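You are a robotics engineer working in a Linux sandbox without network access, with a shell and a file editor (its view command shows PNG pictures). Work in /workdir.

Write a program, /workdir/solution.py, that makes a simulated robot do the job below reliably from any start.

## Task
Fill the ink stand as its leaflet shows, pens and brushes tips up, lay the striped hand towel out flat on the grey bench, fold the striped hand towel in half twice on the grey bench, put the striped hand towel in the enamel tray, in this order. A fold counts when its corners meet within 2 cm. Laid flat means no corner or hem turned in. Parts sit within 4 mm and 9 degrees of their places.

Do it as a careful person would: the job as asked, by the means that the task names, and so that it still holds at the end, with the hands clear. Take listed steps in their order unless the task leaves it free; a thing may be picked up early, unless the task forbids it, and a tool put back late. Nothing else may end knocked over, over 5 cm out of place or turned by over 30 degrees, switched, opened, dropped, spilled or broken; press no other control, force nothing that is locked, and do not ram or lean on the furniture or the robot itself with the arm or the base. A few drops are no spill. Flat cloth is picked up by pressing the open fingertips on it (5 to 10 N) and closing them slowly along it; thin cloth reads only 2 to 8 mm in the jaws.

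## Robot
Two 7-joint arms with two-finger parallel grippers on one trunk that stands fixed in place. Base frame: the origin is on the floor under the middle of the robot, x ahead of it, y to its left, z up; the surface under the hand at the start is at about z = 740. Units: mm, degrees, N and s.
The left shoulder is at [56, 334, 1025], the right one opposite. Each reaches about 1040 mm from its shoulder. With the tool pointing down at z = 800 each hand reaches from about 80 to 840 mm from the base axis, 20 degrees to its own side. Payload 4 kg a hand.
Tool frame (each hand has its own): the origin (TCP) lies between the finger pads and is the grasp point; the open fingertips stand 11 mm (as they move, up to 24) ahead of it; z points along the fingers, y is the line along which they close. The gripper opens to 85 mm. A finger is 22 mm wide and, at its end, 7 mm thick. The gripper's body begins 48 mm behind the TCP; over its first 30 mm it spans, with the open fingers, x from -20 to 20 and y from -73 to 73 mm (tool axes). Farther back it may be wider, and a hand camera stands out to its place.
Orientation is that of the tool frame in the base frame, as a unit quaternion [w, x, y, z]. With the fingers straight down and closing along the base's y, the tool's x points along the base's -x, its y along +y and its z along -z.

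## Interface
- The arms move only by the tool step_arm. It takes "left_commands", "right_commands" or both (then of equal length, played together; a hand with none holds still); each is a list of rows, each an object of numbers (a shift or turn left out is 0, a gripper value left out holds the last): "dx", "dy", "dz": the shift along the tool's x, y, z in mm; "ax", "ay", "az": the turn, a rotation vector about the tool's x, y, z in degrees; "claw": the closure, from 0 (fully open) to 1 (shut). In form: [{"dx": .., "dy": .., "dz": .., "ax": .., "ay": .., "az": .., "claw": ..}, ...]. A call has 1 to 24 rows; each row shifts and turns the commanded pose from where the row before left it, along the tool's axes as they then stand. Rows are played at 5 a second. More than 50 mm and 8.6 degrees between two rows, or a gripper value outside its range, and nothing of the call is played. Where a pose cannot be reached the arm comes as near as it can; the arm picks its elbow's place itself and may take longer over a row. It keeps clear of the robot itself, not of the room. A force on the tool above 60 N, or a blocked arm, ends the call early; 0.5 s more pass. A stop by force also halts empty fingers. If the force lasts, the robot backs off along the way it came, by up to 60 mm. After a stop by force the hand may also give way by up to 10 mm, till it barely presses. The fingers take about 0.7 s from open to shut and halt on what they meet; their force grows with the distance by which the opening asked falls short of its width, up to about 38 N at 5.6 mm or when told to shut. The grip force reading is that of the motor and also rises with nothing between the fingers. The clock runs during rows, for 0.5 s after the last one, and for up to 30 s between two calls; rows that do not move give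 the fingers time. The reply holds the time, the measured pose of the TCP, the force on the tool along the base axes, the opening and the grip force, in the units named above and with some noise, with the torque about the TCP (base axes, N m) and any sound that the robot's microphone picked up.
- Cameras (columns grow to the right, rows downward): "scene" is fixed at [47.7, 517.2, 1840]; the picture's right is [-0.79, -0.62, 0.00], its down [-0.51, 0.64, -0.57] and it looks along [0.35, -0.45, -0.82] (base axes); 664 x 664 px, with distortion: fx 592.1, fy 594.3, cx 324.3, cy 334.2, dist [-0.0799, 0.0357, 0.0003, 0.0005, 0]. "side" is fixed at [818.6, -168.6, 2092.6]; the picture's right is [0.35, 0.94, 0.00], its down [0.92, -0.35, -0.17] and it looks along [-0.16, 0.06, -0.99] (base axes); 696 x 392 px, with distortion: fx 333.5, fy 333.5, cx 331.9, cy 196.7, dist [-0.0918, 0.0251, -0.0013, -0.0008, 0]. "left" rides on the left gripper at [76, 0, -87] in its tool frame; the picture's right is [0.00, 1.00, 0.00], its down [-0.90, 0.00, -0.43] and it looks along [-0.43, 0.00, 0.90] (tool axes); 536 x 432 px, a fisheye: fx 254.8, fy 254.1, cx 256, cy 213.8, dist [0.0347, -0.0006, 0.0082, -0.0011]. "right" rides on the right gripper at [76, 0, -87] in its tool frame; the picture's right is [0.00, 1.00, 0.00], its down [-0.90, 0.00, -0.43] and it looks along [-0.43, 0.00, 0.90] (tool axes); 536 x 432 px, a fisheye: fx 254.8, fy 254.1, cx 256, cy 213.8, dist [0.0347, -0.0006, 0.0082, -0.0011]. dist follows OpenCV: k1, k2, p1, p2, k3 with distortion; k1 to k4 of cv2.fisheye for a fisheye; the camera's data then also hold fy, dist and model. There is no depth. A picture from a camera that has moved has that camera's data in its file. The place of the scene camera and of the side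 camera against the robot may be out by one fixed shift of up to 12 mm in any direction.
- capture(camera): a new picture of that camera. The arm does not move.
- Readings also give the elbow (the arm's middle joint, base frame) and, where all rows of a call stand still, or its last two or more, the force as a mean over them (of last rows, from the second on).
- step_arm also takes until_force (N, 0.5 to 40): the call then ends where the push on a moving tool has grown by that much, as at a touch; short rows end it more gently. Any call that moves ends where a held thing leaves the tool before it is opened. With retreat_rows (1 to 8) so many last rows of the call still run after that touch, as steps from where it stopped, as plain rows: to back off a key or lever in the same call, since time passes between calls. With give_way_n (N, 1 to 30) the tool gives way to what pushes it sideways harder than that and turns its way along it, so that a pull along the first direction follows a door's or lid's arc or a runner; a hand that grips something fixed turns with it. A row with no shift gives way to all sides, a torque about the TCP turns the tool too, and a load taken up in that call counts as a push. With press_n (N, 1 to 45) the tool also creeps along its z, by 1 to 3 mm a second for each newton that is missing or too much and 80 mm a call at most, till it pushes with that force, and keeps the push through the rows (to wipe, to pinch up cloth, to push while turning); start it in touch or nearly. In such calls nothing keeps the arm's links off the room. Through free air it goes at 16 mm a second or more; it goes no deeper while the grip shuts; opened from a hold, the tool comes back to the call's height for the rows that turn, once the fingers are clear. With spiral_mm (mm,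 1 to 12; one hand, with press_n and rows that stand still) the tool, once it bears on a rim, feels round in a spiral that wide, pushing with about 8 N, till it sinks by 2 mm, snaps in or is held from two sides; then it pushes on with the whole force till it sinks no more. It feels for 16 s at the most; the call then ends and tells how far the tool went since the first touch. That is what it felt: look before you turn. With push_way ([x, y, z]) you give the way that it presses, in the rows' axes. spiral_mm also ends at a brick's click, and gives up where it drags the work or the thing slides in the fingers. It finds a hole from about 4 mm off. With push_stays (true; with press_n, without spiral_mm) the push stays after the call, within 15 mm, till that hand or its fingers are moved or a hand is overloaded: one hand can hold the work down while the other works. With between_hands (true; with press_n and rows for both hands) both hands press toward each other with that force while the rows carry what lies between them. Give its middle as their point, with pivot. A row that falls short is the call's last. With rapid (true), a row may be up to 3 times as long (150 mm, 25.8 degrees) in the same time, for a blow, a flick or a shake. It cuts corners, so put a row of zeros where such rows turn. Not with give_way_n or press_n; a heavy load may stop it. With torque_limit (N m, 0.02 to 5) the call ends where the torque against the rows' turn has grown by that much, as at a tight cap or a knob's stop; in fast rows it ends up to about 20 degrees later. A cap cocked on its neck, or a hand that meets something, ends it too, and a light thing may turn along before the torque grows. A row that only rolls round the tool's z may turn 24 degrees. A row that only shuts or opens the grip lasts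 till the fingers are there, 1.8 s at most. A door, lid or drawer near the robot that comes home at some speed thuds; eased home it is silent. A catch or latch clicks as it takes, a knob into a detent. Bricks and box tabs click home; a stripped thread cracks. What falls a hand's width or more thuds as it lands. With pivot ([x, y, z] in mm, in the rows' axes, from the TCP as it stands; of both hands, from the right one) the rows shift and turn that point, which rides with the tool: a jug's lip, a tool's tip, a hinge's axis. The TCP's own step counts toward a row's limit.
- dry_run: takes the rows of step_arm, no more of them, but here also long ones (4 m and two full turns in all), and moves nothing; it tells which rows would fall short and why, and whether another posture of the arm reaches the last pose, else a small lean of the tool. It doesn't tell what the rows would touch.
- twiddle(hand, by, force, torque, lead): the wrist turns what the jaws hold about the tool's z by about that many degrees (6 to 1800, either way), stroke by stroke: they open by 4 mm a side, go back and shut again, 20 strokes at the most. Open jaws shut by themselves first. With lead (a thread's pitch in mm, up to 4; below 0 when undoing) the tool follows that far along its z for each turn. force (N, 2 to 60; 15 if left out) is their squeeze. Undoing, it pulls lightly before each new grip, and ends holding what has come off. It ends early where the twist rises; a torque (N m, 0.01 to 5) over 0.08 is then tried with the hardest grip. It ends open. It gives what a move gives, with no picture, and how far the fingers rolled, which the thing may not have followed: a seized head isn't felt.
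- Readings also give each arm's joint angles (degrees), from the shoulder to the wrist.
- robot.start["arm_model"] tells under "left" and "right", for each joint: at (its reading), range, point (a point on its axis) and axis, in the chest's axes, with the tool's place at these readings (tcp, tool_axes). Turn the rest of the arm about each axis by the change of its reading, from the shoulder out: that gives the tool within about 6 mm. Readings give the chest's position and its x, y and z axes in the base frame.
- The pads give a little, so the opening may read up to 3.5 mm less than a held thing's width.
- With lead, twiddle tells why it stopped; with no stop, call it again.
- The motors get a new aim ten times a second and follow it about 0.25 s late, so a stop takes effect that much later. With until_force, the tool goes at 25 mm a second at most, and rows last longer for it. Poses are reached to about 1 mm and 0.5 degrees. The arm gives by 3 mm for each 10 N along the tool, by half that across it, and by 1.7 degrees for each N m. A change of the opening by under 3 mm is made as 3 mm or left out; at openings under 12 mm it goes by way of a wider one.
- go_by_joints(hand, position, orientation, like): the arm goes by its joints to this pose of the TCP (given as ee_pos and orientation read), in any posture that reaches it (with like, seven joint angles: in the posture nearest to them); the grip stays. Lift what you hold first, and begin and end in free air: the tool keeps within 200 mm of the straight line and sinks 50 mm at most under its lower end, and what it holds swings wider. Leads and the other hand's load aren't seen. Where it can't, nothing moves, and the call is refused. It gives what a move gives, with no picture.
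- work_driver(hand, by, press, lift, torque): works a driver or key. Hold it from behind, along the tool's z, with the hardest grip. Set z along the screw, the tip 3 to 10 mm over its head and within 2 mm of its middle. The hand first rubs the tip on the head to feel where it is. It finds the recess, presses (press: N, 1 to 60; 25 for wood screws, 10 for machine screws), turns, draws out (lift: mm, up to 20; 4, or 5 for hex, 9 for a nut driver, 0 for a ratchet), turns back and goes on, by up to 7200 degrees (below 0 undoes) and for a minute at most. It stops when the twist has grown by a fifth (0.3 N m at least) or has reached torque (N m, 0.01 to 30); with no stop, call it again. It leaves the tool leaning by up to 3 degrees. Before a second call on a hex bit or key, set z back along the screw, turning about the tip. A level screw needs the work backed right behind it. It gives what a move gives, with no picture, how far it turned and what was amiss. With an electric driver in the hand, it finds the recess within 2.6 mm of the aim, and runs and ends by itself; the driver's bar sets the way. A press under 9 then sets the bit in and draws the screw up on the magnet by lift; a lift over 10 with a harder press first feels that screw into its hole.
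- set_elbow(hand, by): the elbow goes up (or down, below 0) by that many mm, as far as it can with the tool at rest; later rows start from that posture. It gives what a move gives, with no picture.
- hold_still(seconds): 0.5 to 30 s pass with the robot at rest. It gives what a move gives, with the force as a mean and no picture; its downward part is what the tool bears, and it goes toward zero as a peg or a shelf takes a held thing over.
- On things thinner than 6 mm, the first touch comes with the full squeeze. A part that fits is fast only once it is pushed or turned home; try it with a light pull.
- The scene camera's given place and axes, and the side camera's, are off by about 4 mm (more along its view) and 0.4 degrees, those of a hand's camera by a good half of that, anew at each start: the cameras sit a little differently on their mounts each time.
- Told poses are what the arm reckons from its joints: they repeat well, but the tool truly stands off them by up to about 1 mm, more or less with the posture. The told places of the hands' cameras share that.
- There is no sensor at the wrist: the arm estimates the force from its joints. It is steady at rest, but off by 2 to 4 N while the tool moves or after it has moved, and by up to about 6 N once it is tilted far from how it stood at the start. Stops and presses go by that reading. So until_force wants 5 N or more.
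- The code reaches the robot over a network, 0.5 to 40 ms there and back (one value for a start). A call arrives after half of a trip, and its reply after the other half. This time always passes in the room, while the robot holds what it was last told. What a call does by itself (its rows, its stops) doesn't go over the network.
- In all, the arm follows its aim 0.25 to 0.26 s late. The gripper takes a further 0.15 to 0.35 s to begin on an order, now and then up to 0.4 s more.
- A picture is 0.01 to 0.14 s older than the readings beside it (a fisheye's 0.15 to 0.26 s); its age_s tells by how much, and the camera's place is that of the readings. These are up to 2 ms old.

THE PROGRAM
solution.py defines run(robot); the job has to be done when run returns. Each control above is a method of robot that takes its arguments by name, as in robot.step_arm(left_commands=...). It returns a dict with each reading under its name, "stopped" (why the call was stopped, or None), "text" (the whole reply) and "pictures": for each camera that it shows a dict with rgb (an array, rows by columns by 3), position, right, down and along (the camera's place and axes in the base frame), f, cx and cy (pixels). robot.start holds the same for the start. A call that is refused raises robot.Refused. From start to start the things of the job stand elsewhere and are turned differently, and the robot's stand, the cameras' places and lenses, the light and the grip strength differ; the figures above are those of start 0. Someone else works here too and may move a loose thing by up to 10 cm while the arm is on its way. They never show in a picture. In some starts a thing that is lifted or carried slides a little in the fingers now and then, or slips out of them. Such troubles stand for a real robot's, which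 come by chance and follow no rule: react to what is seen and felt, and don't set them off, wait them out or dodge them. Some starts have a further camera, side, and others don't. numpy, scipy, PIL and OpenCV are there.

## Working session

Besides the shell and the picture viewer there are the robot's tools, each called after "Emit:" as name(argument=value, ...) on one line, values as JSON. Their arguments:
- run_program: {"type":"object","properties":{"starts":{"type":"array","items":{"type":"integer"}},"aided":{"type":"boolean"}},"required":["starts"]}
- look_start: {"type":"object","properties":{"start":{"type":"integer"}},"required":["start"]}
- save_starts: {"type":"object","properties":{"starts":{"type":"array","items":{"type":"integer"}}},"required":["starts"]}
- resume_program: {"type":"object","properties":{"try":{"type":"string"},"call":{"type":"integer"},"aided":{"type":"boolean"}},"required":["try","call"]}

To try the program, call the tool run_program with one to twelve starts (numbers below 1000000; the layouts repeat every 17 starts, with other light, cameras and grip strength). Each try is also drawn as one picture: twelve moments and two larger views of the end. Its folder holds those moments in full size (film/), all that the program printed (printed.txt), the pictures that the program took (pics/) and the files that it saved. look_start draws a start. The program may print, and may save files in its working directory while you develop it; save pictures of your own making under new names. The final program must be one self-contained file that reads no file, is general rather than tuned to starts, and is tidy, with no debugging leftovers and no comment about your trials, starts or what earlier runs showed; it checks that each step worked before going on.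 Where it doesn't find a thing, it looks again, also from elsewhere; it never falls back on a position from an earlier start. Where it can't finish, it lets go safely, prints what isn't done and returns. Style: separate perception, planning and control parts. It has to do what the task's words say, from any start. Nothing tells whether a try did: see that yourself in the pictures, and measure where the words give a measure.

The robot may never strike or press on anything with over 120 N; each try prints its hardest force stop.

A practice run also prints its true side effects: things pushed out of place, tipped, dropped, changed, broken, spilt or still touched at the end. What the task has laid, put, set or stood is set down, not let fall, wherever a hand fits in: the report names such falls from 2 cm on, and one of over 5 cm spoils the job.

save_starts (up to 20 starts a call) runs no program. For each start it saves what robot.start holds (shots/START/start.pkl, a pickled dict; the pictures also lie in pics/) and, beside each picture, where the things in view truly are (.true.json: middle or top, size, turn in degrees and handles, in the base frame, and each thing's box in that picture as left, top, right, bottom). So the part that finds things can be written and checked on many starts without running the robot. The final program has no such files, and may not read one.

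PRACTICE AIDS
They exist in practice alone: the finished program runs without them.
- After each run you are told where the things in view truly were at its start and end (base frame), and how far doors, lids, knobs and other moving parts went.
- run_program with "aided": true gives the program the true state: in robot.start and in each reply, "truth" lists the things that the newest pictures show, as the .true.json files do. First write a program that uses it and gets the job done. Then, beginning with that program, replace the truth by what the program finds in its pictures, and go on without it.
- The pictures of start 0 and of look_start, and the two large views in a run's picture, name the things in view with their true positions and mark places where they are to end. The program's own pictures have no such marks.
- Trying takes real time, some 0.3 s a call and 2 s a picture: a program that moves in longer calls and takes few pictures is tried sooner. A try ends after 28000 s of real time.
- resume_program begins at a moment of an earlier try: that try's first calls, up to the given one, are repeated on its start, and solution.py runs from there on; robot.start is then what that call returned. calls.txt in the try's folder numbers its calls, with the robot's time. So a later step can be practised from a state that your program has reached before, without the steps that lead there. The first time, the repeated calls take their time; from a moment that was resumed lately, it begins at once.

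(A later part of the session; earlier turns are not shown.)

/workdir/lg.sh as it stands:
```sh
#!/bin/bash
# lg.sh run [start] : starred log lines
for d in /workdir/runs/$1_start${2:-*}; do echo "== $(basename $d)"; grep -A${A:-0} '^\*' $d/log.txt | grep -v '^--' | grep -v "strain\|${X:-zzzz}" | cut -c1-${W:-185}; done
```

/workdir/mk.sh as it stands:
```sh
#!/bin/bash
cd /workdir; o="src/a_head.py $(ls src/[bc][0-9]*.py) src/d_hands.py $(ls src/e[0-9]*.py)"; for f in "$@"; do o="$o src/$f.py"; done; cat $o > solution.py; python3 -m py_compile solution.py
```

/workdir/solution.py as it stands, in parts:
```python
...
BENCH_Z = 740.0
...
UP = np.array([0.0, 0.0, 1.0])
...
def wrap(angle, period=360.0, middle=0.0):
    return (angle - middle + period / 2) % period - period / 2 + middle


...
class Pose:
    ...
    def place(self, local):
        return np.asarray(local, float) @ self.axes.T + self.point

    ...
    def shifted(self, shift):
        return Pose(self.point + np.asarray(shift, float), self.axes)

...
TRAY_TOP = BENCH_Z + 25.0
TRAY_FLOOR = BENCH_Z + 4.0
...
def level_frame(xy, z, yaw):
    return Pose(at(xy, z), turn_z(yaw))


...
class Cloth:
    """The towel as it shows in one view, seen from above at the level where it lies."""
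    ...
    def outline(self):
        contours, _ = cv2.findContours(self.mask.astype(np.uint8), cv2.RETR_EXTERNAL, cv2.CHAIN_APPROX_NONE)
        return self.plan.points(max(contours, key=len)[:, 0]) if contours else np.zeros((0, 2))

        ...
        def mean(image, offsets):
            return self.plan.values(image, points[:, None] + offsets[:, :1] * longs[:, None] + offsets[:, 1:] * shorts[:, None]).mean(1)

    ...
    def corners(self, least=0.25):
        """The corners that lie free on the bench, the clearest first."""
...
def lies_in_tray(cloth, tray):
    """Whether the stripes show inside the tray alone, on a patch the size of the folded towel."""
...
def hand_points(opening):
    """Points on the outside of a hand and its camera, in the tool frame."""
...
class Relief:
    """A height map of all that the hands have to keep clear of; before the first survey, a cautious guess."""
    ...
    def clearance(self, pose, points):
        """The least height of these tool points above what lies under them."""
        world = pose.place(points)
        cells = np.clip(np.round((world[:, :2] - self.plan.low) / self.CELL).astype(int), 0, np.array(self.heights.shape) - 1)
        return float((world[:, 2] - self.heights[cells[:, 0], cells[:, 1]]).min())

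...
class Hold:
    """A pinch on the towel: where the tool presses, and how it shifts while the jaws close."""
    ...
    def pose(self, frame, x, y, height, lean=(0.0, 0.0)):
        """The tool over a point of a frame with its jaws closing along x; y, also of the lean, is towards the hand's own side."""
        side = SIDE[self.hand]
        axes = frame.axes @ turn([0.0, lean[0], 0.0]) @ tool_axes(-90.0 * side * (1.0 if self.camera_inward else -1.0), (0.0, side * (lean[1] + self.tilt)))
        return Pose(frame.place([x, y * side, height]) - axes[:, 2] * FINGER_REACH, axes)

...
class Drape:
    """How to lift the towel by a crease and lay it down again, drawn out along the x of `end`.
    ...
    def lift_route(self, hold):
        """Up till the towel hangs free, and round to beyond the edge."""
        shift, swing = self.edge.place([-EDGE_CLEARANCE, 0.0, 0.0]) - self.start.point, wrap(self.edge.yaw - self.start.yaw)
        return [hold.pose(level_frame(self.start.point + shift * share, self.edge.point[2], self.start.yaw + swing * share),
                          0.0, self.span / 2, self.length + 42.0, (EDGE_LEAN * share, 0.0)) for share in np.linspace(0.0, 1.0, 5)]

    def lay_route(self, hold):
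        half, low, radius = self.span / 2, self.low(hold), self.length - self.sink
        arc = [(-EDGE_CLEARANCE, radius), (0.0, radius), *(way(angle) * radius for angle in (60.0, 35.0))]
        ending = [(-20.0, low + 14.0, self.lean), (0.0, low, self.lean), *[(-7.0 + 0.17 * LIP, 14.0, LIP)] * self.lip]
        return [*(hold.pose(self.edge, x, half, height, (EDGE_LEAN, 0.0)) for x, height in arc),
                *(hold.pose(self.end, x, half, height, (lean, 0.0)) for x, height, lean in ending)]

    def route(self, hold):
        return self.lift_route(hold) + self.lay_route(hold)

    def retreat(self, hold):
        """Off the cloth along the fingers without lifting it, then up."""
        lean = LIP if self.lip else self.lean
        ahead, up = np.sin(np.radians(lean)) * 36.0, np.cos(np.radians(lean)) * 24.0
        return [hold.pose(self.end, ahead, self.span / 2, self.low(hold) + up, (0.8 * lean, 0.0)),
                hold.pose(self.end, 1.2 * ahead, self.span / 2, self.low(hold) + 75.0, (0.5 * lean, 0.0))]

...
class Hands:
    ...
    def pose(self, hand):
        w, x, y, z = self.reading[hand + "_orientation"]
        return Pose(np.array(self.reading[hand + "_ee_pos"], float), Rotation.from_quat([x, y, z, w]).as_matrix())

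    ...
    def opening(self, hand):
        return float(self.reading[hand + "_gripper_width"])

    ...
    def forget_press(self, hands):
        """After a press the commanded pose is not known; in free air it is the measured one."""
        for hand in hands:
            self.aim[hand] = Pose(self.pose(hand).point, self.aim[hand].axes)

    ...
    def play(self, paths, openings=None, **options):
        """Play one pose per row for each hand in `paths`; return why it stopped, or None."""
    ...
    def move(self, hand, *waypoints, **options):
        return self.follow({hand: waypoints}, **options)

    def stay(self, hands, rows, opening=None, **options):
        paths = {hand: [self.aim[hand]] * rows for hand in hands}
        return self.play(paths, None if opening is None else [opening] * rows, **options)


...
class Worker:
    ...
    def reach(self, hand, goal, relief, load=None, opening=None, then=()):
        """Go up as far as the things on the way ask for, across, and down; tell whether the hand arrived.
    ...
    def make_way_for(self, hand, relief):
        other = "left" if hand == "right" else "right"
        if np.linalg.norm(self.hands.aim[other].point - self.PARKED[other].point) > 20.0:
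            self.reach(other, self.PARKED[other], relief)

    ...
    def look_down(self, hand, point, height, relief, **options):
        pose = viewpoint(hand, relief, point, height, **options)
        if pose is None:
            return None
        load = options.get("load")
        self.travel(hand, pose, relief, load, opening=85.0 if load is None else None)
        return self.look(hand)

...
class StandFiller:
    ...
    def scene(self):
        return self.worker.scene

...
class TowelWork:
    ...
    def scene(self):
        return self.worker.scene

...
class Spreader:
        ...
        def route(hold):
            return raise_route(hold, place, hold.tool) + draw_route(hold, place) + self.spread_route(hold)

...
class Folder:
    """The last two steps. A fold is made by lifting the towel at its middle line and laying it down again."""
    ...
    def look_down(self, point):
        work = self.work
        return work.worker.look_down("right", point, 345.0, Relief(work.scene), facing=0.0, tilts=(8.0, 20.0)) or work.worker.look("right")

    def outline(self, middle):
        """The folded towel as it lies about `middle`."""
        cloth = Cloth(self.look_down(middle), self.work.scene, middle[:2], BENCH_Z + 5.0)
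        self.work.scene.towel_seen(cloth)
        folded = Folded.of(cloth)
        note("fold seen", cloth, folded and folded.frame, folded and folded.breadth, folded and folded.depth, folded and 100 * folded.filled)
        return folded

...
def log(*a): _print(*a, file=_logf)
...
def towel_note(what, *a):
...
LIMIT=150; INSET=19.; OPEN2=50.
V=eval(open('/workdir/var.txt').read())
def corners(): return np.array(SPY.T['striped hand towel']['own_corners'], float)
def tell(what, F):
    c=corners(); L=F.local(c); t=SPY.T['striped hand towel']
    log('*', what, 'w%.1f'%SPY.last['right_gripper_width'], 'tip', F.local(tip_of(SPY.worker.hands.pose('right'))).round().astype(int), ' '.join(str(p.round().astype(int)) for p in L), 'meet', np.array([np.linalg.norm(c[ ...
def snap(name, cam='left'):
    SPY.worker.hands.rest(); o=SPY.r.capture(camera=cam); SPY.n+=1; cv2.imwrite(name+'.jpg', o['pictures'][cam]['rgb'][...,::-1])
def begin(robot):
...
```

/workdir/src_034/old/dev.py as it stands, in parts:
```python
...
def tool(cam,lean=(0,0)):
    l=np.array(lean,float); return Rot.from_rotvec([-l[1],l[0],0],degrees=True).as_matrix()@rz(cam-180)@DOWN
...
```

```bash
cd /workdir && cat src/b4_towel.py; ls runs | tail -20; ls runs/039_start32 runs/040_start32 | head -80; cat shots/11/pics/000_scene.true.json | head -c 3500
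```

```text
# --------------------------------------------------------------------------------------
# Perception: the towel
# --------------------------------------------------------------------------------------

TOWEL_LENGTH, TOWEL_WIDTH = 354.0, 256.0
STRIPE_PERIOD, STRIPE_WIDTH = 44.4, 8.0
CLOTH_Z = BENCH_Z + 1.5


@dataclass
class Corner:
    """A corner of the towel with the ways of its two hems. Stripes run along the short hem; at one end one lies on it."""
    point: np.ndarray
    long: np.ndarray
    short: np.ndarray
    striped: bool
    score: float
    height: float = 0.0
    free: float = 0.0

    def inside(self, along_long, along_short):
        return self.point + self.long * along_long + self.short * along_short


def grid(first, second):
    return np.stack(np.meshgrid(first, second), -1).reshape(-1, 2).astype(float)


class Cloth:
    """The towel as it shows in one view, seen from above at the level where it lies."""

    def __init__(self, view, scene, middle, level=CLOTH_Z, tray=False):
        self.view = view
        self.plan = plan = Plan([view], middle - [240.0, 330.0], middle + [240.0, 330.0], level, 1.0)
        light, red, blue = np.moveaxis(plan.tones, -1, 0)
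        self.stripe = np.clip((blue - red - 0.08) / 0.3, 0.0, 1.0) * (red < 0.0) * (blue + red < 0.2)
        cream = np.maximum((red - blue - 0.03) / 0.08, (light - 0.06) / 0.14) * (red < 0.14) * (blue > -0.17) * (light > -0.7)
        self.cover = np.clip(np.maximum(cream, 2.0 * self.stripe), 0.0, 1.0)
        other = ~plan.seen | (plan.xy[..., 0] < scene.front - 14.0)
        if scene.tray is not None and not tray:
            other |= plan.inside(footprint(scene.tray, TRAY_SIZE + 16.0))
        if scene.stand is not None:
            other |= plan.inside(footprint(scene.stand, STAND_SIZE + 2.0))
        other |= scene.resample(scene.behind, plan)
        pieces = blobs(opened(closed((self.cover > 0.5) & ~other, 3), 3), 2500)
        self.mask = max(pieces, key=lambda piece: self.stripe[piece].sum(), default=np.zeros_like(other))
        self.mask = ndimage.binary_fill_holes(self.mask)
        self.cover = np.where(shrunk(self.mask, 3), 1.0, self.cover * grown(self.mask, 4)).astype(np.float32)
        self.hidden = grown(other, 2)

    @property
    def area(self):
        return self.plan.area(self.mask)

    def covered(self, points):
        """The share of these points that the towel covers, of those that are in view."""
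        seen = self.plan.values(self.hidden, points) < 0.5
        return float((self.plan.values(self.mask, points)[seen] > 0.5).sum() / max(1, seen.sum()))

    def outline(self):
        contours, _ = cv2.findContours(self.mask.astype(np.uint8), cv2.RETR_EXTERNAL, cv2.CHAIN_APPROX_NONE)
        return self.plan.points(max(contours, key=len)[:, 0]) if contours else np.zeros((0, 2))

    def tips(self):
        """Points a little inside the ends that stick out farthest, and last the middle."""
        core = self.plan.xy[shrunk(self.mask, 13)]
        if len(core) == 0:
            return []
        middle, tips = core.mean(0), []
        ends = [core[np.argmax(core @ way(angle))] for angle in range(0, 360, 15)]
        for end in sorted(ends, key=lambda end: -distance(end, middle)):
            if all(distance(end, tip) > 50.0 for tip in tips):
                tips.append(end)
        return tips + [core[np.linalg.norm(core - middle, axis=1).argmin()]]

    def corner_scores(self, points, longs, shorts, striped):
        """How well bare bench, cloth and stripes lie around each of these would-be corners, from 0 to 1."""
        def mean(image, offsets):
            return self.plan.values(image, points[:, None] + offsets[:, :1] * longs[:, None] + offsets[:, 1:] * shorts[:, None]).mean(1)

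        along, across = np.arange(2.0, 31.0, 4.0), np.arange(4.0, 27.0, 5.0)
        first = 0.0 if striped else STRIPE_PERIOD - STRIPE_WIDTH
        bare = 1.0 - np.maximum(self.cover, 0.5 * self.hidden)
        score = mean(bare, grid(along, [-2.5, -6.0])) * mean(bare, grid([-2.5, -6.0], along))
        score *= mean(self.cover, grid(along, [2.0, 5.0])) * mean(self.cover, grid([2.0, 5.0], along))
        score *= 1.0 - mean(self.stripe, grid(np.arange(13.0 if striped else 4.0, 31.0, 3.0), across))
        return score * (0.35 + 0.65 * mean(self.stripe, grid([first + 2.5, first + 5.5], across)))

    def free_hem(self, corner):
        """How far from a corner its short hem runs along bare bench, with no other layer over it."""
        along = np.arange(6.0, 80.0, 2.0)
        first = 0.0 if corner.striped else STRIPE_PERIOD - STRIPE_WIDTH

        def most(image, offsets):
            return np.max([self.plan.values(image, corner.inside(offset, along[:, None])) for offset in offsets], 0)

        clear = (most(1.0 - self.cover, (-4.0, -8.0, -12.0)) > 0.5) & (most(self.stripe, first + np.arange(-6.0, 15.0, 3.0)) > 0.4)
        return float(along[np.argmin(np.r_[clear[:-1], False])])

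    def best_corner(self, point, inward, reach, swing, kinds):
        """The likeliest corner near a point, with its bisector near the heading `inward`."""
        best = None
        for step, turn_step in ((2.0, 5.0), (0.7, 1.7)):
            steps, angles = np.arange(-reach, reach + 0.1, step), inward + np.arange(-swing, swing + 0.1, turn_step)
            points = np.repeat(point + grid(steps, steps), len(angles), 0)
            angles = np.tile(angles, len(steps) ** 2)
            for striped, sense in kinds:
                longs, shorts = way(angles - 45.0 * sense).T, way(angles + 45.0 * sense).T
                scores = self.corner_scores(points, longs, shorts, striped)
                index = scores.argmax()
                if best is None or scores[index] > best.score:
                    best = Corner(points[index], longs[index], shorts[index], striped, float(scores[index]))
            point, inward, reach, swing, kinds = best.point, heading(best.long + best.short), 1.4, 3.4, [kind_of(best)]
        return best

    def corners(self, least=0.25):
        """The corners that lie free on the bench, the clearest first."""
        outline, found = self.outline(), []
        before, after = np.roll(outline, 16, 0) - outline, np.roll(outline, -16, 0) - outline
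        bend = (before * after).sum(1) / (np.linalg.norm(before, axis=1) * np.linalg.norm(after, axis=1) + 1e-6)
        convex = self.plan.values(self.mask, outline + (before + after) / 4) > 0.5 if len(outline) else []
        for index in np.flatnonzero((bend > -0.62) & (bend == ndimage.maximum_filter1d(bend, 21, mode="wrap")) & convex):
            inward = heading(unit(before[index]) + unit(after[index]))
            corner = self.best_corner(outline[index] - way(inward), inward, 6.0, 20.0, [(striped, sense) for striped in (True, False) for sense in (1, -1)])
            if corner.score > least and all(distance(corner.point, other.point) > 12.0 for other in found):
                found.append(corner)
        return sorted(found, key=lambda corner: -corner.score)


def kind_of(corner):
    return corner.striped, int(np.sign(wrap(heading(corner.short) - heading(corner.long))))


def seen_twice(first, second, corner):
    """The corner where two views agree on it: one that stands off the bench shows at different places in them."""
    near, far = first.view.camera.point, second.view.camera.point
    best = None
    for height in np.arange(0.0, 56.0, 5.0):
        point = near + (at(corner.point, CLOTH_Z) - near) * (1.0 - height / (near[2] - CLOTH_Z))
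        shown = far + (point - far) * (far[2] - CLOTH_Z) / (far[2] - point[2])
        other = second.best_corner(shown[:2], heading(corner.long + corner.short), 2.0, 5.0, [kind_of(corner)])
        if best is None or other.score > best.score:
            best = other
    rays = np.array([near - at(corner.point, CLOTH_Z), far - at(best.point, CLOTH_Z)])
    slopes = rays[:, :2] / rays[:, 2:]
    height = float(np.clip((best.point - corner.point) @ (slopes[0] - slopes[1]) / np.sum((slopes[0] - slopes[1]) ** 2), 0.0, 60.0))
    point = corner.point + slopes[0] * height if height > 9.0 else (corner.point + best.point) / 2
    return Corner(point, corner.long, corner.short, corner.striped, (corner.score + best.score) / 2, height, first.free_hem(corner))


def corner_of(frame, x, y):
    """The corner of an open towel on the side x, y (each 1 or -1) of its frame, which has x along the stripes."""
    point = frame.place([x * TOWEL_WIDTH / 2, y * TOWEL_LENGTH / 2, 0.0])[:2]
    return Corner(point, -y * frame.axes[:2, 1], -x * frame.axes[:2, 0], False, 1.0, 0.0, 78.0)


def open_frame(cloth, corners):
    """If the towel lies open but for a corner or so: its frame, and the sides of the corners that do not lie out."""
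    corners = [corner for corner in corners if corner.score > 0.55 and corner.height < 20.0]
    middles = [corner.inside(TOWEL_LENGTH / 2, TOWEL_WIDTH / 2) for corner in corners]
    corners = max(([corner for corner, other in zip(corners, middles) if distance(middle, other) < 35.0] for middle in middles), key=len, default=[])
    if not corners or cloth.area < 0.45 * TOWEL_LENGTH * TOWEL_WIDTH:
        return None, []
    points = np.array([corner.point for corner in corners])
    rough = level_frame(corners[0].inside(TOWEL_LENGTH / 2, TOWEL_WIDTH / 2), BENCH_Z, wrap(heading(corners[0].short), 180.0))
    sides = np.sign(rough.local(np.c_[points, np.zeros(len(points))])[:, :2])

    def misses(guess):
        placed = guess[:2] + sides * [TOWEL_WIDTH / 2, TOWEL_LENGTH / 2] @ turn_z(guess[2])[:2, :2].T
        return np.r_[(placed - points).ravel(), 0.2 * (guess[2] - rough.yaw)]

    fit = least_squares(misses, [*rough.point[:2], rough.yaw], loss="soft_l1", f_scale=3.0)
    frame = level_frame(fit.x[:2], BENCH_Z, fit.x[2])
    inside = grid(np.linspace(-0.48, 0.48, 20) * TOWEL_WIDTH, np.linspace(-0.48, 0.48, 28) * TOWEL_LENGTH)
    if cloth.covered(frame.point[:2] + inside @ frame.axes[:2, :2].T) < 0.95:
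        return None, []
    found = {tuple(side) for side, miss in zip(sides, fit.fun[:-1].reshape(-1, 2)) if np.linalg.norm(miss) < 8.5}
    return frame, [(x, y) for x in (1, -1) for y in (1, -1) if (x, y) not in found]


@dataclass
class Folded:
    """The outline of the folded towel: a frame with x across its long side, its size, and how much of that it fills."""
    frame: Pose
    breadth: float
    depth: float
    filled: float

    @classmethod
    def of(cls, cloth):
        if not cloth.mask.any():
            return None
        middle, angle, breadth, depth = cloth.plan.rectangle(cloth.mask)
        return cls(level_frame(middle, BENCH_Z, wrap(angle - 90.0, 180.0)), breadth, depth, cloth.area / (breadth * depth))

    def measures(self, breadth, depth, spare):
        """Whether it has about this size: layers that miss each other make it larger."""
        return -10.0 < self.breadth - breadth < spare and -10.0 < self.depth - depth < spare and self.filled > 0.86 and abs(self.frame.yaw) < 25.0


def lies_in_tray(cloth, tray):
    """Whether the stripes show inside the tray alone, on a patch the size of the folded towel."""
    stripes = opened((cloth.stripe > 0.6) & cloth.mask, 1)
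    if cloth.plan.area(stripes) < 2.0 * STRIPE_WIDTH * TOWEL_WIDTH / 2:
        return False
    _, _, length, width = cloth.plan.rectangle(stripes)
    outside = stripes & ~cloth.plan.inside(footprint(tray, TRAY_SIZE))
    return bool(cloth.plan.area(outside) < 60.0 and length < 200.0 and width < 160.0)


def corner_merit(corner):
    """How sure a pinch there is to take this corner and nothing else."""
    return corner.score + min(corner.free, 50.0) / 100.0
024_start29
024_start32
024_start45
024_start46
025_start32
026_start32
027_start32
028_start32
029_start32
030_start32
031_start32
032_start32
033_start46
034_start46
035_start32
036_start32
037_start32
038_start32
039_start32
040_start32
runs/039_start32:
calls.txt
cap021.pkl
cap024.pkl
cap032.pkl
cap040.pkl
cap048.pkl
film
film.png
i021.jpg
i032.jpg
i040.jpg
i048.jpg
log.txt
pics
printed.txt
side.jpg
solution.py
up7.jpg

runs/040_start32:
calls.txt
cap003.pkl
cap021.pkl
film
film.png
i003.jpg
i021.jpg
log.txt
pics
printed.txt
solution.py
up.jpg
up2.jpg
{"time_s": 0.0, "things": [{"name": "ink stand", "centre": [573.0, -140.0, 753.0], "size": [224.0, 92.0, 26.0], "yaw": -103.0, "tilt": 0, "foot_top_z": [740.0, 766.0], "box": [248, 227, 309, 317]}, {"name": "black ink bottle", "centre": [708.0, 122.0, 767.0], "size": [32.0, 32.0, 55.0], "yaw": 176.0, "tilt": 0, "foot_top_z": [740.0, 795.0], "box": [183, 336, 204, 363]}, {"name": "red ink bottle", "centre": [535.0, 140.0, 776.0], "size": [32.0, 32.0, 55.0], "yaw": -122.0, "tilt": 0, "foot_top_z": [749.0, 804.0], "box": [261, 359, 283, 386]}, {"name": "blue ink bottle", "centre": [587.0, 68.0, 767.0], "size": [32.0, 32.0, 55.0], "yaw": 63.0, "tilt": 0, "foot_top_z": [740.0, 795.0], "box": [247, 327, 269, 355]}, {"name": "rinsing pot", "centre": [325.0, 352.0, 766.0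], "size": [38.0, 38.0, 52.0], "yaw": -106.0, "tilt": 0, "foot_top_z": [740.0, 792.0], "box": [341, 478, 363, 510]}, {"name": "green dip pen", "centre": [350.0, 214.0, 764.0], "size": [13.0, 11.0, 150.0], "yaw": 0.0, "tilt": 90, "foot_top_z": [755.0, 772.0], "box": [343, 395, 363, 462]}, {"name": "orange dip pen", "centre": [264.0, 214.0, 764.0], "size": [13.0, 11.0, 150.0], "yaw": 0.0, "tilt": 90, "foot_top_z": [755.0, 772.0], "box": [389, 403, 407, 472]}, {"name": "purple ink brush", "centre": [393.0, 214.0, 764.0], "size": [13.0, 11.0, 150.0], "yaw": 0.0, "tilt": 90, "foot_top_z": [755.0, 772.0], "box": [320, 389, 342, 457]}, {"name": "yellow ink brush", "centre": [307.0, 214.0, 764.0], "size": [13.0, 11.0, 150.0], "yaw": 0.0, "tilt": 90, "foot_top_z": [755.0, 772.0], "box": [365, 398, 386, 467]}, {"name": "striped hand towel", "centre": [353.0, -84.0, 760.0], "corners": [[258.0, -124.0, 749.0], [426.0, -172.0, 742.0], [446.0, -95.0, 755.0], [341.0, 15.0, 746.0]], "top_z": 821.0, "own_corners": [[292.0, -169.0, 742.0], [297.0, -38.0, 741.0], [370.0, -78.0, 821.0], [424.0, -144.0, 741.0]], "lies_open": 0.26, "box": [343, 281, 431, 349]}, {"name": "grey bench", "top": [586.0, -116.0, 740.0], "size": [1180.0, 760.0], "yaw": -90.0}, {"name": "towel tray", "top": [357.0, -412.0, 744.0], "size": [184.0, 234.0], "yaw": -80.0}, {"name": "pen board", "centre": [396.0, 214.0, 749.0], "size": [190.0, 320.0, 18.0], "yaw": -90.0, "tilt": 0, "foot_top_z": [740.0, 758.0], "box": [237, 372, 422, 490]}, {"name": "enamel tray", "centre": [357.0, -412.0, 752.0], "size": [190.0, 240.0, 25.0], "yaw": -80.0, "tilt": 0, "foot_top_z": [740.0, 765.0], "box": [370, 172, 462, 238]}, {"name": "ink stand leaflet", "centre": [799.0, -137.0, 873.0], "size": [420.0, 193.0, 265.0], "yaw": -101.0, "tilt":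 0, "foot_top_z": [740.0, 1005.0], "box": [94, 102, 275, 338]}]}
```

View /workdir/runs/039_start32/side.jpg

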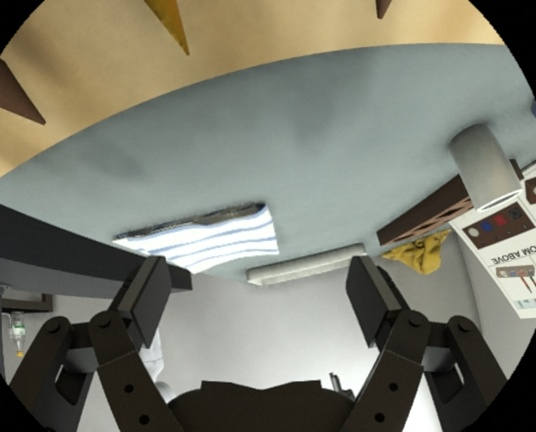

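View /workdir/runs/040_start32/film.png

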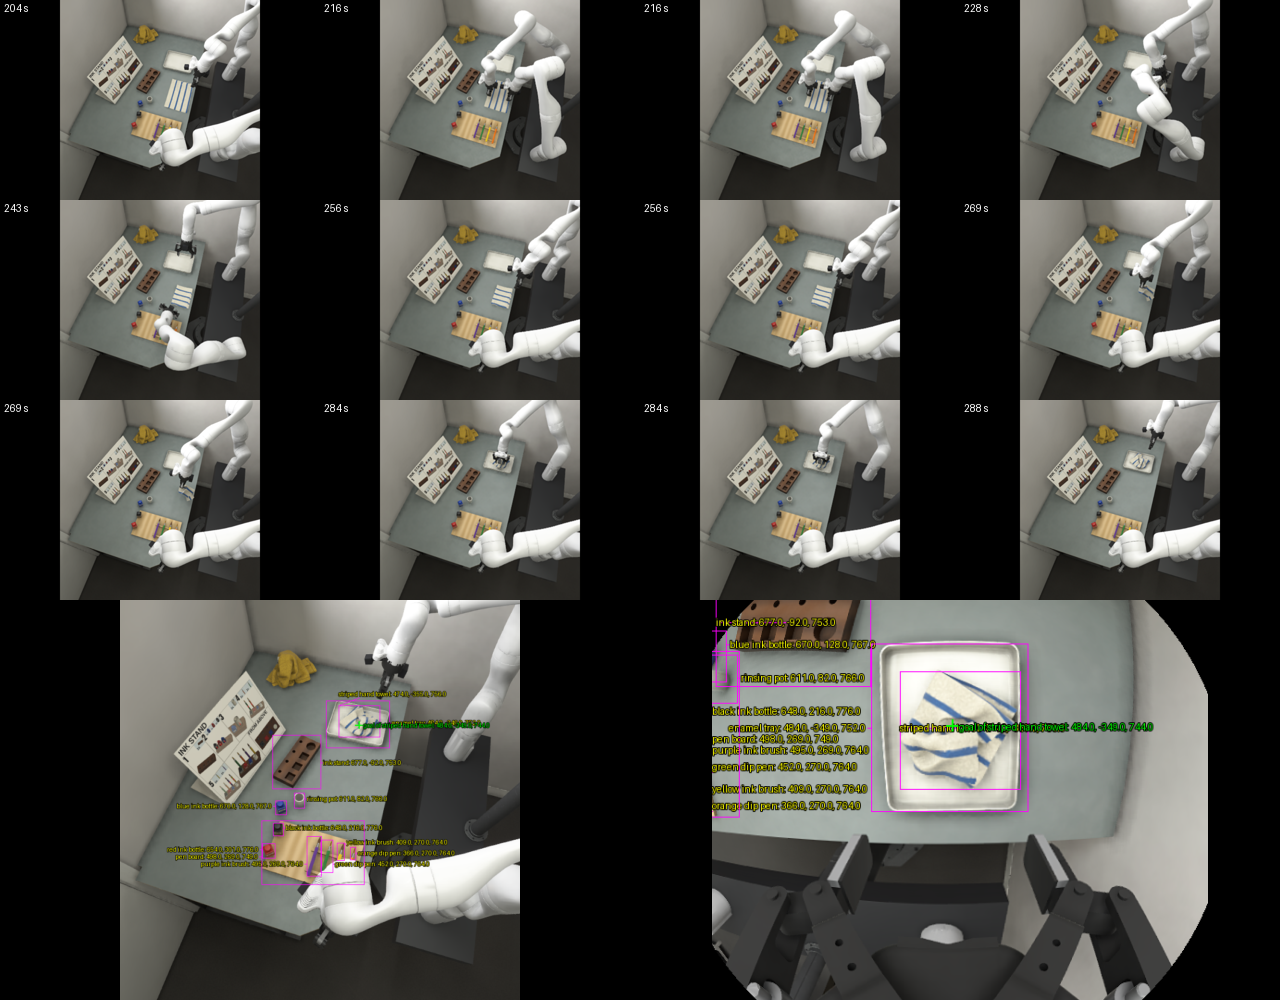

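```bash
cd /workdir && ./lg.sh 039; ./lg.sh 040; cat runs/040_start32/printed.txt | tail -30; cat runs/039_start32/calls.txt | tail -50
```

```text
== 039_start32
* [{'near': 14, 'end': 3.3, 'tray': 1}]
* start w85.1 tip [ 47 -36 226] [24 94  1] [26 87  1] [  22 -170    1] [  25 -161    3] meet [255 257   7   9 264 248] top 7 0.54
* down gather [-0.  0.] w 50.7 50.7 z 740.6 grip 1.0 1.6
* close gather [49.9 43. ] w 5.3 4.8 z 744.0 grip 6.6 5.3
* up12 gather [50. 40.] w 4.8 4.8 z 751.3 grip 6.2 5.1
* up gather [98.  85.9] w 4.8 4.8 z 791.1 grip 6.6 5.0
* #10 t228 fold hangs meet [27  5  5 28  5 29] x [-39 -41 -42 -57] | open 0.08 top 170 z [43 40 39 63]
* #11 t234 fold laid True 40.0 meet [12  5  7 18  7 18] x [28 23 21 39] | open 0.24 top 29 z [1 2 4 5]
* released w22.4 tip [ 141 -105   91] [27 56  1] [22 51  2] [20 56  4] [37 59  5] meet [11  5  7 17  7 17] top 14 0.27
* #21 t254 fold seen area 0.26 [379.9 -27.4] -1.0 179.3 137.9 95.3 meet [11  5  7 17  7 17] x [27 22 20 37] | open 0.27 top 14 z [1 2 4 5]
* end w85.1 tip [ 21 -37 225] [27 56  1] [22 51  2] [20 56  4] [37 59  5] meet [11  5  7 17  7 17] top 14 0.27
* #24 t258 fold plan 42.0 [ 481.8 -287.4] 91.0 11.4 meet [11  5  7 17  7 17] x [27 22 20 37] | open 0.27 top 14 z [1 2 4 5]
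* #27 t267 fold under meet [12  5  7 18  7 18] x [17 12 10 28] | open 0.26 top 15 z [1 2 4 5]
* #28 t269 fold held 3.1 meet [16  5  8 23  7 22] x [20 14 13 36] | open 0.27 top 26 z [1 3 4 5]
* #32 t276 fold seen area 0.26 [369.8 -30.1] -3.3 182.2 138.3 92.7 meet [19  5  8 26  7 26] x [19 13 12 38] | open 0.27 top 23 z [1 3 4 5]
* #32 t276 fold plan 42.0 [ 481.8 -287.4] 91.0 11.4 meet [19  5  8 26  7 26] x [19 13 12 38] | open 0.27 top 23 z [1 3 4 5]
* #35 t284 fold under meet [20  5  8 27  7 26] x [10  5  3 30] | open 0.27 top 22 z [1 3 4 5]
* #36 t285 fold held 3.9 meet [21  4  7 28  7 27] x [ 6  1 -1 27] | open 0.26 top 24 z [1 3 4 6]
* #40 t292 fold seen area 0.26 [361.3 -31.1] 0.0 183.0 144.0 89.8 meet [24  5  8 31  7 30] x [ 6  1 -1 30] | open 0.27 top 23 z [1 3 4 6]
* #40 t292 fold plan 42.0 [ 481.8 -287.4] 91.0 11.4 meet [24  5  8 31  7 30] x [ 6  1 -1 30] | open 0.27 top 23 z [1 3 4 6]
* #43 t300 fold under meet [23  4  7 30  7 29] x [ 1 -4 -6 24] | open 0.27 top 22 z [1 3 4 6]
* #44 t302 fold held 3.1 meet [25  4  7 31  7 31] x [ -5 -10 -12  19] | open 0.27 top 23 z [1 3 4 6]
* #48 t308 fold seen area 0.26 [366.5 -31. ] 6.6 183.9 145.5 89.1 meet [26  5  8 33  7 32] x [ 1 -4 -6 26] | open 0.27 top 23 z [1 3 4 6]
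* TRAY False
== 040_start32
* {}
* start w85.1 tip [ 21 -37 225] [27 56  1] [22 51  2] [20 56  4] [37 59  5] meet [11  5  7 17  7 17] top 14 0.27
* #3 t256 fold seen area 0.26 [380.1 -27.4] -1.0 179.3 137.0 95.5 meet [11  5  7 17  7 17] x [27 22 20 37] | open 0.27 top 14 z [1 2 4 5]
* pinched w8.4 tip [141 -13   4] [37 51  1] [31 47  2] [30 52  4] [42 44  6] meet [ 9  5  7 14  7 12] top 50 0.22
* half w7.3 tip [119 -16  80] [64 30  1] [52 35  4] [51 39  2] [61 27 35] meet [34  4 13 36 15 33] top 105 0.15
* up w7.3 tip [109 -16 165] [51 20 76] [43 29 84] [47 39 85] [ 51  30 122] meet [47 10 14 38 21 38] top 191 0.12
* over w5.9 tip [-100   11  166] [-149   26   58] [-155   39   63] [-151   48   63] [-178   44  111] meet [63  9 15 55 22 53] top 188 0.11
* laid w5.9 tip [50 12 13] [-65  29   1] [-56  60   1] [-56  68   1] [-39  66  29] meet [52  8 32 32 39 33] top 53 0.18
* free w49.6 tip [49 11 53] [-63  29   1] [-54  61   2] [-53  71   1] [-37  79  21] meet [59 10 33 26 42 31] top 52 0.2
* #21 t288 fold seen area 0.53 in tray True meet [59 10 33 26 42 31] x [159 127 117 109] | open 0.2 top 52 z [ 5  6  5 25]
95 204.2 s hold_still
96 204.2 s capture
97 206.3 s step_arm
98 209.8 s step_arm
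99 213.4 s step_arm
100 215.6 s step_arm
101 219.4 s step_arm
102 220.3 s step_arm
103 221.6 s step_arm
104 222.6 s hold_still
105 222.6 s capture
106 227.9 s step_arm
107 233.9 s step_arm
108 235.2 s step_arm
109 237.1 s step_arm
110 242.5 s step_arm
111 243.5 s hold_still
112 243.6 s capture
113 244.8 s step_arm
114 249.4 s step_arm
115 252.5 s step_arm
116 253.5 s hold_still
117 253.5 s capture
118 256.7 s step_arm
119 257.7 s hold_still
120 257.7 s capture
121 262.4 s step_arm
122 264.9 s step_arm
123 267.4 s step_arm
124 269.3 s step_arm
125 271.0 s step_arm
126 274.8 s step_arm
127 275.8 s hold_still
128 275.8 s capture
129 279.8 s step_arm
130 282.4 s step_arm
131 284.1 s step_arm
132 285.4 s step_arm
133 287.1 s step_arm
134 291.0 s step_arm
135 292.0 s hold_still
136 292.0 s capture
137 296.1 s step_arm
138 298.8 s step_arm
139 300.5 s step_arm
140 301.8 s step_arm
141 303.5 s step_arm
142 307.5 s step_arm
143 308.5 s hold_still
144 308.5 s capture
```

```bash
cd /workdir && cat src/c1_plan.py | head -150
```

```text
# --------------------------------------------------------------------------------------
# Planning: clearance and grips
# --------------------------------------------------------------------------------------

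def hand_points(opening):
    """Points on the outside of a hand and its camera, in the tool frame."""
    half, tip = opening / 2, FINGER_REACH - 13.0 * (opening / 85.0) ** 3
    finger = np.vstack([box_points((-11, half, tip - 38), (11, half + 7, tip), 3),
                        box_points((-15, half, tip - 62), (15, half + 26, tip - 42), 3),
                        box_points((-20, 10, -78), (20, 50 + half * 0.55, -52), 3)])
    body = [ring_points(radius, z, 10) for radius, z in ((39, -85), (40, -110), (44, -140), (46, -180), (46, -230), (50, -300))]
    return np.vstack([finger, finger * [1, -1, 1], *body, CAMERA_MOUNT + box_points((-21, -21, -26), (21, 21, 14), 3)])


class Relief:
    """A height map of all that the hands have to keep clear of; before the first survey, a cautious guess."""

    CELL = 4.0

    def __init__(self, scene, without=None, towel=True):
        self.plan = plan = Plan([], (60.0, -1000.0), (1150.0, 760.0), BENCH_Z, self.CELL)
        if scene is None:
            self.heights, self.wall = BENCH_Z + np.where(plan.xy[..., 0] < 640.0, 190.0, 290.0), -650.0
            return
        bench = scene.resample(scene.bench, plan)
        known = np.zeros(bench.shape, bool)
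        heights = np.full(bench.shape, BENCH_Z, np.float32)

        def add(mask, top):
            heights[mask] = np.maximum(heights, top)[mask]
            known[grown(mask, 14 / self.CELL)] = True

        if scene.board is not None:
            add(plan.inside(footprint(scene.board, scene.board_size)), BOARD_TOP)
        if scene.tray is not None:
            floor = plan.inside(footprint(scene.tray, TRAY_SIZE - 30.0))
            add(floor, TRAY_FLOOR)
            add(plan.inside(footprint(scene.tray, TRAY_SIZE + 6.0)) & ~floor, TRAY_TOP)
        if scene.stand is not None:
            add(plan.inside(footprint(scene.stand, STAND_SIZE + 4.0)), STAND_TOP)
            for part in scene.seated - {without}:
                seat = scene.seat_of(part)
                if part.shape is BOTTLE:
                    add(plan.inside(footprint(seat, (32.0, 32.0))), SEAT_Z + 39.0)
                add(plan.near(seat.point, {BOTTLE: 12.0, POT: 19.0, PEN: 10.0}[part.shape]), SEAT_Z + part.shape.height)
        for part, spots in scene.spots.items():
            if part.shape is not PEN and spots and part not in scene.seated:
                add(plan.near(spots[0], 27.0), BENCH_Z if part is without else scene.floor_under(spots[0]) + part.shape.height)
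        if scene.towel is not None:
            cloth = scene.resample(scene.towel, plan)
            rise = np.minimum(85.0, 15.0 + 2.0 * self.CELL * ndimage.distance_transform_edt(cloth))
            add(cloth, BENCH_Z + rise * towel)
        if scene.leaflet is not None:
            local = scene.leaflet.local(np.dstack([plan.xy, heights]))
            add((local[..., 0] > -5.0) & (local[..., 0] < 280.0) & (np.abs(local[..., 1]) < 225.0), BENCH_Z + np.minimum(2.05 * (local[..., 0] + 5.0), 275.0))
        add(opened(shrunk(bench, 3) & scene.resample(scene.plan.seen & ~scene.bare, plan) & ~known, 2), BENCH_Z + 50.0)
        self.wall = float(plan.xy[bench][:, 1].min())
        heights[plan.xy[..., 1] < self.wall + 30.0] = 2000.0
        self.heights = heights
        free = bench & (heights < BENCH_Z + 1.0) & scene.resample(scene.plan.seen, plan)
        self.room = (ndimage.distance_transform_edt(free) * self.CELL).astype(np.float32)

    def clearance(self, pose, points):
        """The least height of these tool points above what lies under them."""
        world = pose.place(points)
        cells = np.clip(np.round((world[:, :2] - self.plan.low) / self.CELL).astype(int), 0, np.array(self.heights.shape) - 1)
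        return float((world[:, 2] - self.heights[cells[:, 0], cells[:, 1]]).min())

    def free_places(self, room, cost, count=150):
        """Bare places of the bench with so much room around them, the cheapest first."""
        places, rooms = self.plan.xy[::4, ::4].reshape(-1, 2), self.room[::4, ::4].ravel()
        places, rooms = places[rooms >= room], rooms[rooms >= room]
        return places[np.argsort(cost(places, rooms))][:count]


def crossing_level(hand, start, goal, relief, points):
    """The height at which a hand can go straight from above one pose to above another."""
    across = path_through(hand, [start.at_height(BENCH_Z), start.at_height(BENCH_Z), goal.at_height(BENCH_Z)], 8.0)
    return BENCH_Z + 22.0 - min(relief.clearance(pose, points) for pose in across)


def swing_route(hand, arm, joints, start, goals, level, relief, points):
    """A way by the joints from above `start` to above the first goal, into the posture that suits all goals best."""
    for higher in (0.0, 30.0, 65.0, 110.0, 170.0):
        leaving, arrival = (pose.at_height(max(pose.point[2], level + higher)) for pose in (start, goals[0]))
        first = joints
        for pose in path_through(hand, [start, leaving]):
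            first = arm.followed(first, pose)
        last, strain = arm.best_posture(first, [arrival] + path_through(hand, [arrival, *goals]), relief.wall)
        swing = [arm.links(first + (last - first) * share)[0] for share in np.linspace(0.0, 1.0, 30)]
        if min(relief.clearance(pose, points) for pose in swing) > 20.0:
            return leaving, arrival, last, strain
    return None


def camera_above(hand, point, height, facing, tilt=0.0):
    """The tool pose that puts its camera this high over a point, the wrist leaning away from the camera by `tilt`."""
    axes = tool_axes(facing, -tilt * way(facing))
    return Pose(at(point, BENCH_Z + height) - axes @ CAMERA_MOUNT, axes)


def viewpoint(hand, relief, point, height, facing=None, tilts=(0.0, 15.0, -12.0, 28.0), load=None):
    """A tool pose that is in reach and clear of things, with the camera over a point; None if there is none."""
    points = hand_points(85.0) if load is None else np.vstack([hand_points(20.0), load])
    if facing is None:
        facing = heading(at(point, 0.0) - shoulder(hand))
    for higher in (0.0, 50.0, 100.0, 160.0):
        for turned in (0.0, 40.0, -40.0, 80.0, -80.0, 115.0, -115.0):
            for tilt in tilts:
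                pose = camera_above(hand, point, height + higher, facing + turned, tilt)
                if reachable(hand, pose) and relief.clearance(pose, points) > 20.0:
                    return pose
    return None


@dataclass
class Grip:
    """A hand's hold on a part: the tool's frame in the part's frame."""
    hand: str
    part: Part
    tool: Pose
    opening: float

    def tool_for(self, frame):
        return Pose(frame.place(self.tool.point), frame.axes @ self.tool.axes)

    def part_in(self, tool):
        axes = tool.axes @ self.tool.axes.T
        return Pose(tool.point - axes @ self.tool.point, axes)

    @property
    def load(self):
        return self.tool.local(np.vstack([*self.part.shape.pieces, UP * self.part.shape.height]))


def on_its_side(frame):
    """The same axis as `frame`, rolled so that x points down and y is level."""
    axis = frame.axes[:, 2]
    level = unit(np.cross(UP, axis))
    return Pose(frame.point, np.array([np.cross(level, axis), level, axis]).T)


def standing_grips(hand, part):
    """From above, on the upper part of the body."""
    return [Grip(hand, part, Pose(UP * 47.0, tool_axes(facing)), part.shape.width + 22.0)
            for facing in range(0, 360, 90 if part.shape is BOTTLE else 15)]


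def lying_grips(hand, part, frame, floor, slanted):
    """Across a lying part. A slanted grip comes from the side of its top, so that the hand can then stand it up."""
```

```bash
cd /workdir
cat > src/x3.py <<'E'
def experiment(robot):
    v0=V[0]; open('/workdir/var.txt','w').write(repr(V[1:] or V))
    W,work=begin(robot); H=W.hands; scene=W.scene; log('*',v0); front=scene.front; F=Folder(work); R=lambda:Relief(scene)
    G=level_frame((front,0),BENCH_Z,0.); tell('start',G); c=corners()
    P=F.outline(c.mean(0)+[60,-89,0]); tray=scene.tray
    v={**dict(inset=45,tilt=25.,op=80.,to=55.,lean=55.,depth=20.,rop=36.,grip=0.,laylean=40.,mid=64.,sink=25.),**v0}
    E=level_frame(P.frame.place([P.depth/2-v['mid'],-P.breadth/2,0]),BENCH_Z,P.frame.yaw)
    S=level_frame(E.point,BENCH_Z,E.yaw-90.)
    L=Hold('left',None,v['op'],np.zeros(2),True,None,v['tilt']); L.tool=L.pose(E,0.,v['inset'],12.)
    Rh=Hold('right',None,v['rop'],np.zeros(2)); th=np.radians(v['lean'])
    def lower(x,z,op): return Rh.pose(S,x,0.,z+7*np.sin(th),(v['lean'],0.)).shifted(S.axes@[-np.cos(th),0,np.sin(th)]*op/2)
    above,start,under=lower(30,45,v['rop']),lower(12,1.5,v['rop']),lower(-v['depth'],1.5,v['rop'])
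    log('* apart',np.linalg.norm(L.tool.place(hand_points(v['to']))[:,None]-under.place(hand_points(v['rop'])),axis=-1).min(),'clear',work.solid.clearance(start.shifted(UP*3),hand_points(v['rop'])[54:81]),work.solid.clearance(start,hand_points(v['rop'])))
    T=level_frame(tray.point,TRAY_FLOOR,wrap(tray.yaw,180.))
    plan=Drape(level_frame(S.place([-v['depth'],0,0]),BENCH_Z,S.yaw),level_frame(T.place([88.-v['depth']-4,0,0]),TRAY_FLOOR,T.yaw),0.,177.-v['depth'],v['laylean'],level_frame(T.place([-120,0,0]),TRAY_TOP,T.yaw),v['sink'])
    W.reach('right',above,R(),opening=v['rop'],then=[start,under,*plan.route(Rh)[1:]])
    W.reach('left',L.tool.shifted(UP*40),R(),opening=v['op'])
    H.move('left',L.tool.shifted(-UP*8),until_force=10.); H.stay(['left'],5,press_n=9.)
    H.play({'left':[H.aim['left']]*6},np.linspace(v['op'],v['to'],7)[1:],press_n=9.,push_stays=True); tell('arched',G); log('* left w',H.opening('left'))
    H.move('right',start,until_force=8.); snap('a1','right')
    H.move('right',under,step=6.); tell('under',G); snap('a2','right')
    ops=np.linspace(v['rop'],14.,5)[1:]
    H.play({'right':[lower(-v['depth'],1.5+z,o) for z,o in zip((1,2,3,4),ops)]},ops); tell('caged',G)
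    H.play({'left':[H.aim['left']]*5},np.linspace(v['to'],v['op'],6)[1:],press_n=7.); tell('unarched',G)
    H.play({'right':[lower(-v['depth'],6.,4.)]*3},[v['grip']]*3); tell('held',G); snap('a3','right')
    H.move('left',H.aim['left'].shifted([0,30,70])); H.forget_press(['left']); W.make_way_for('right',R())
    work.holds={'right':Rh}; H.move('right',Rh.pose(plan.start,-20,0,70,(45,0)),Rh.pose(plan.start,-70,0,205,(32,0)),step=15.); tell('up',G); snap('a4','scene')
    H.move('right',*plan.lift_route(Rh)[-1:],step=20.); tell('over',T)
    H.move('right',*plan.lay_route(Rh),step=20.); tell('laid',T)
    H.stay(['right'],2,opening=plan.OPENING); H.move('right',*plan.retreat(Rh),step=15.); work.holds={}; tell('free',T)
    cloth=Cloth(F.look_down(tray.point),scene,tray.point[:2],TRAY_FLOOR+8.,tray=True); towel_note('fold seen',cloth,'in tray',lies_in_tray(cloth,tray))
E
echo "[dict()]" > var.txt; ./mk.sh z_log y5 x3; python -c "import ast;ast.parse(open('solution.py').read())"
```

```text
(no output)
```

Emit:
resume_program(try="039_start32", call=117, aided=true)

```text
start 32: the program ran to its end; ended at 317 s after 32 calls; force stops 0; side effects: none; picture: runs/041_start32/film.png
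truly, at the start (base frame, mm): ink stand middle [677.0, -92.0, 753.0], turned -103.0 degrees; black ink bottle middle [648.0, 216.0, 776.0], turned -166.0 degrees; red ink bottle middle [654.0, 301.0, 776.0], turned 132.0 degrees; blue ink bottle middle [670.0, 128.0, 767.0], turned 129.0 degrees; rinsing pot middle [595.0, 82.0, 766.0], turned 118.0 degrees; green dip pen middle [452.0, 270.0, 764.0], turned -1.0 degrees; orange dip pen middle [366.0, 270.0, 764.0], turned -1.0 degrees; purple ink brush middle [495.0, 269.0, 764.0], turned -1.0 degrees; yellow ink brush middle [409.0, 270.0, 764.0], turned -1.0 degrees; striped hand towel middle [549.0, -81.0, 761.0], its own corners [[499.0, -171.0, 743.0], [492.0, -28.0, 741.0], [521.0, -72.0, 787.0], [620.0, -167.0, 778.0]], 26% lying open; grey bench top [686.0, -66.0, 740.0], turned -90.0 degrees; towel tray top [484.0, -349.0, 744.0], turned -89.0 degrees; pen board middle [498.0, 269.0, 749.0], turned -91.0 degrees; enamel tray middle [484.0, -349.0, 752.0], turned -89.0 degrees
truly, at the end (base frame, mm): ink stand middle [677.0, -92.0, 753.0], turned -103.0 degrees; black ink bottle middle [648.0, 216.0, 776.0], turned -166.0 degrees; red ink bottle middle [654.0, 301.0, 776.0], turned 132.0 degrees; blue ink bottle middle [670.0, 128.0, 767.0], turned 129.0 degrees; rinsing pot middle [611.0, 82.0, 766.0], turned 115.0 degrees; green dip pen middle [452.0, 270.0, 764.0], turned -1.0 degrees; orange dip pen middle [366.0, 270.0, 764.0], turned -1.0 degrees; purple ink brush middle [495.0, 269.0, 764.0], turned -1.0 degrees; yellow ink brush middle [409.0, 270.0, 764.0], turned -1.0 degrees; striped hand towel middle [474.0, -351.0, 752.0], its own corners [[373.0, -403.0, 745.0], [406.0, -415.0,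 745.0], [409.0, -427.0, 746.0], [411.0, -404.0, 767.0]], 27% lying open; grey bench top [686.0, -66.0, 740.0], turned -90.0 degrees; towel tray top [484.0, -349.0, 744.0], turned -89.0 degrees; enamel tray middle [484.0, -349.0, 752.0], turned -89.0 degrees; pen board middle [498.0, 269.0, 749.0], turned -91.0 degrees
```

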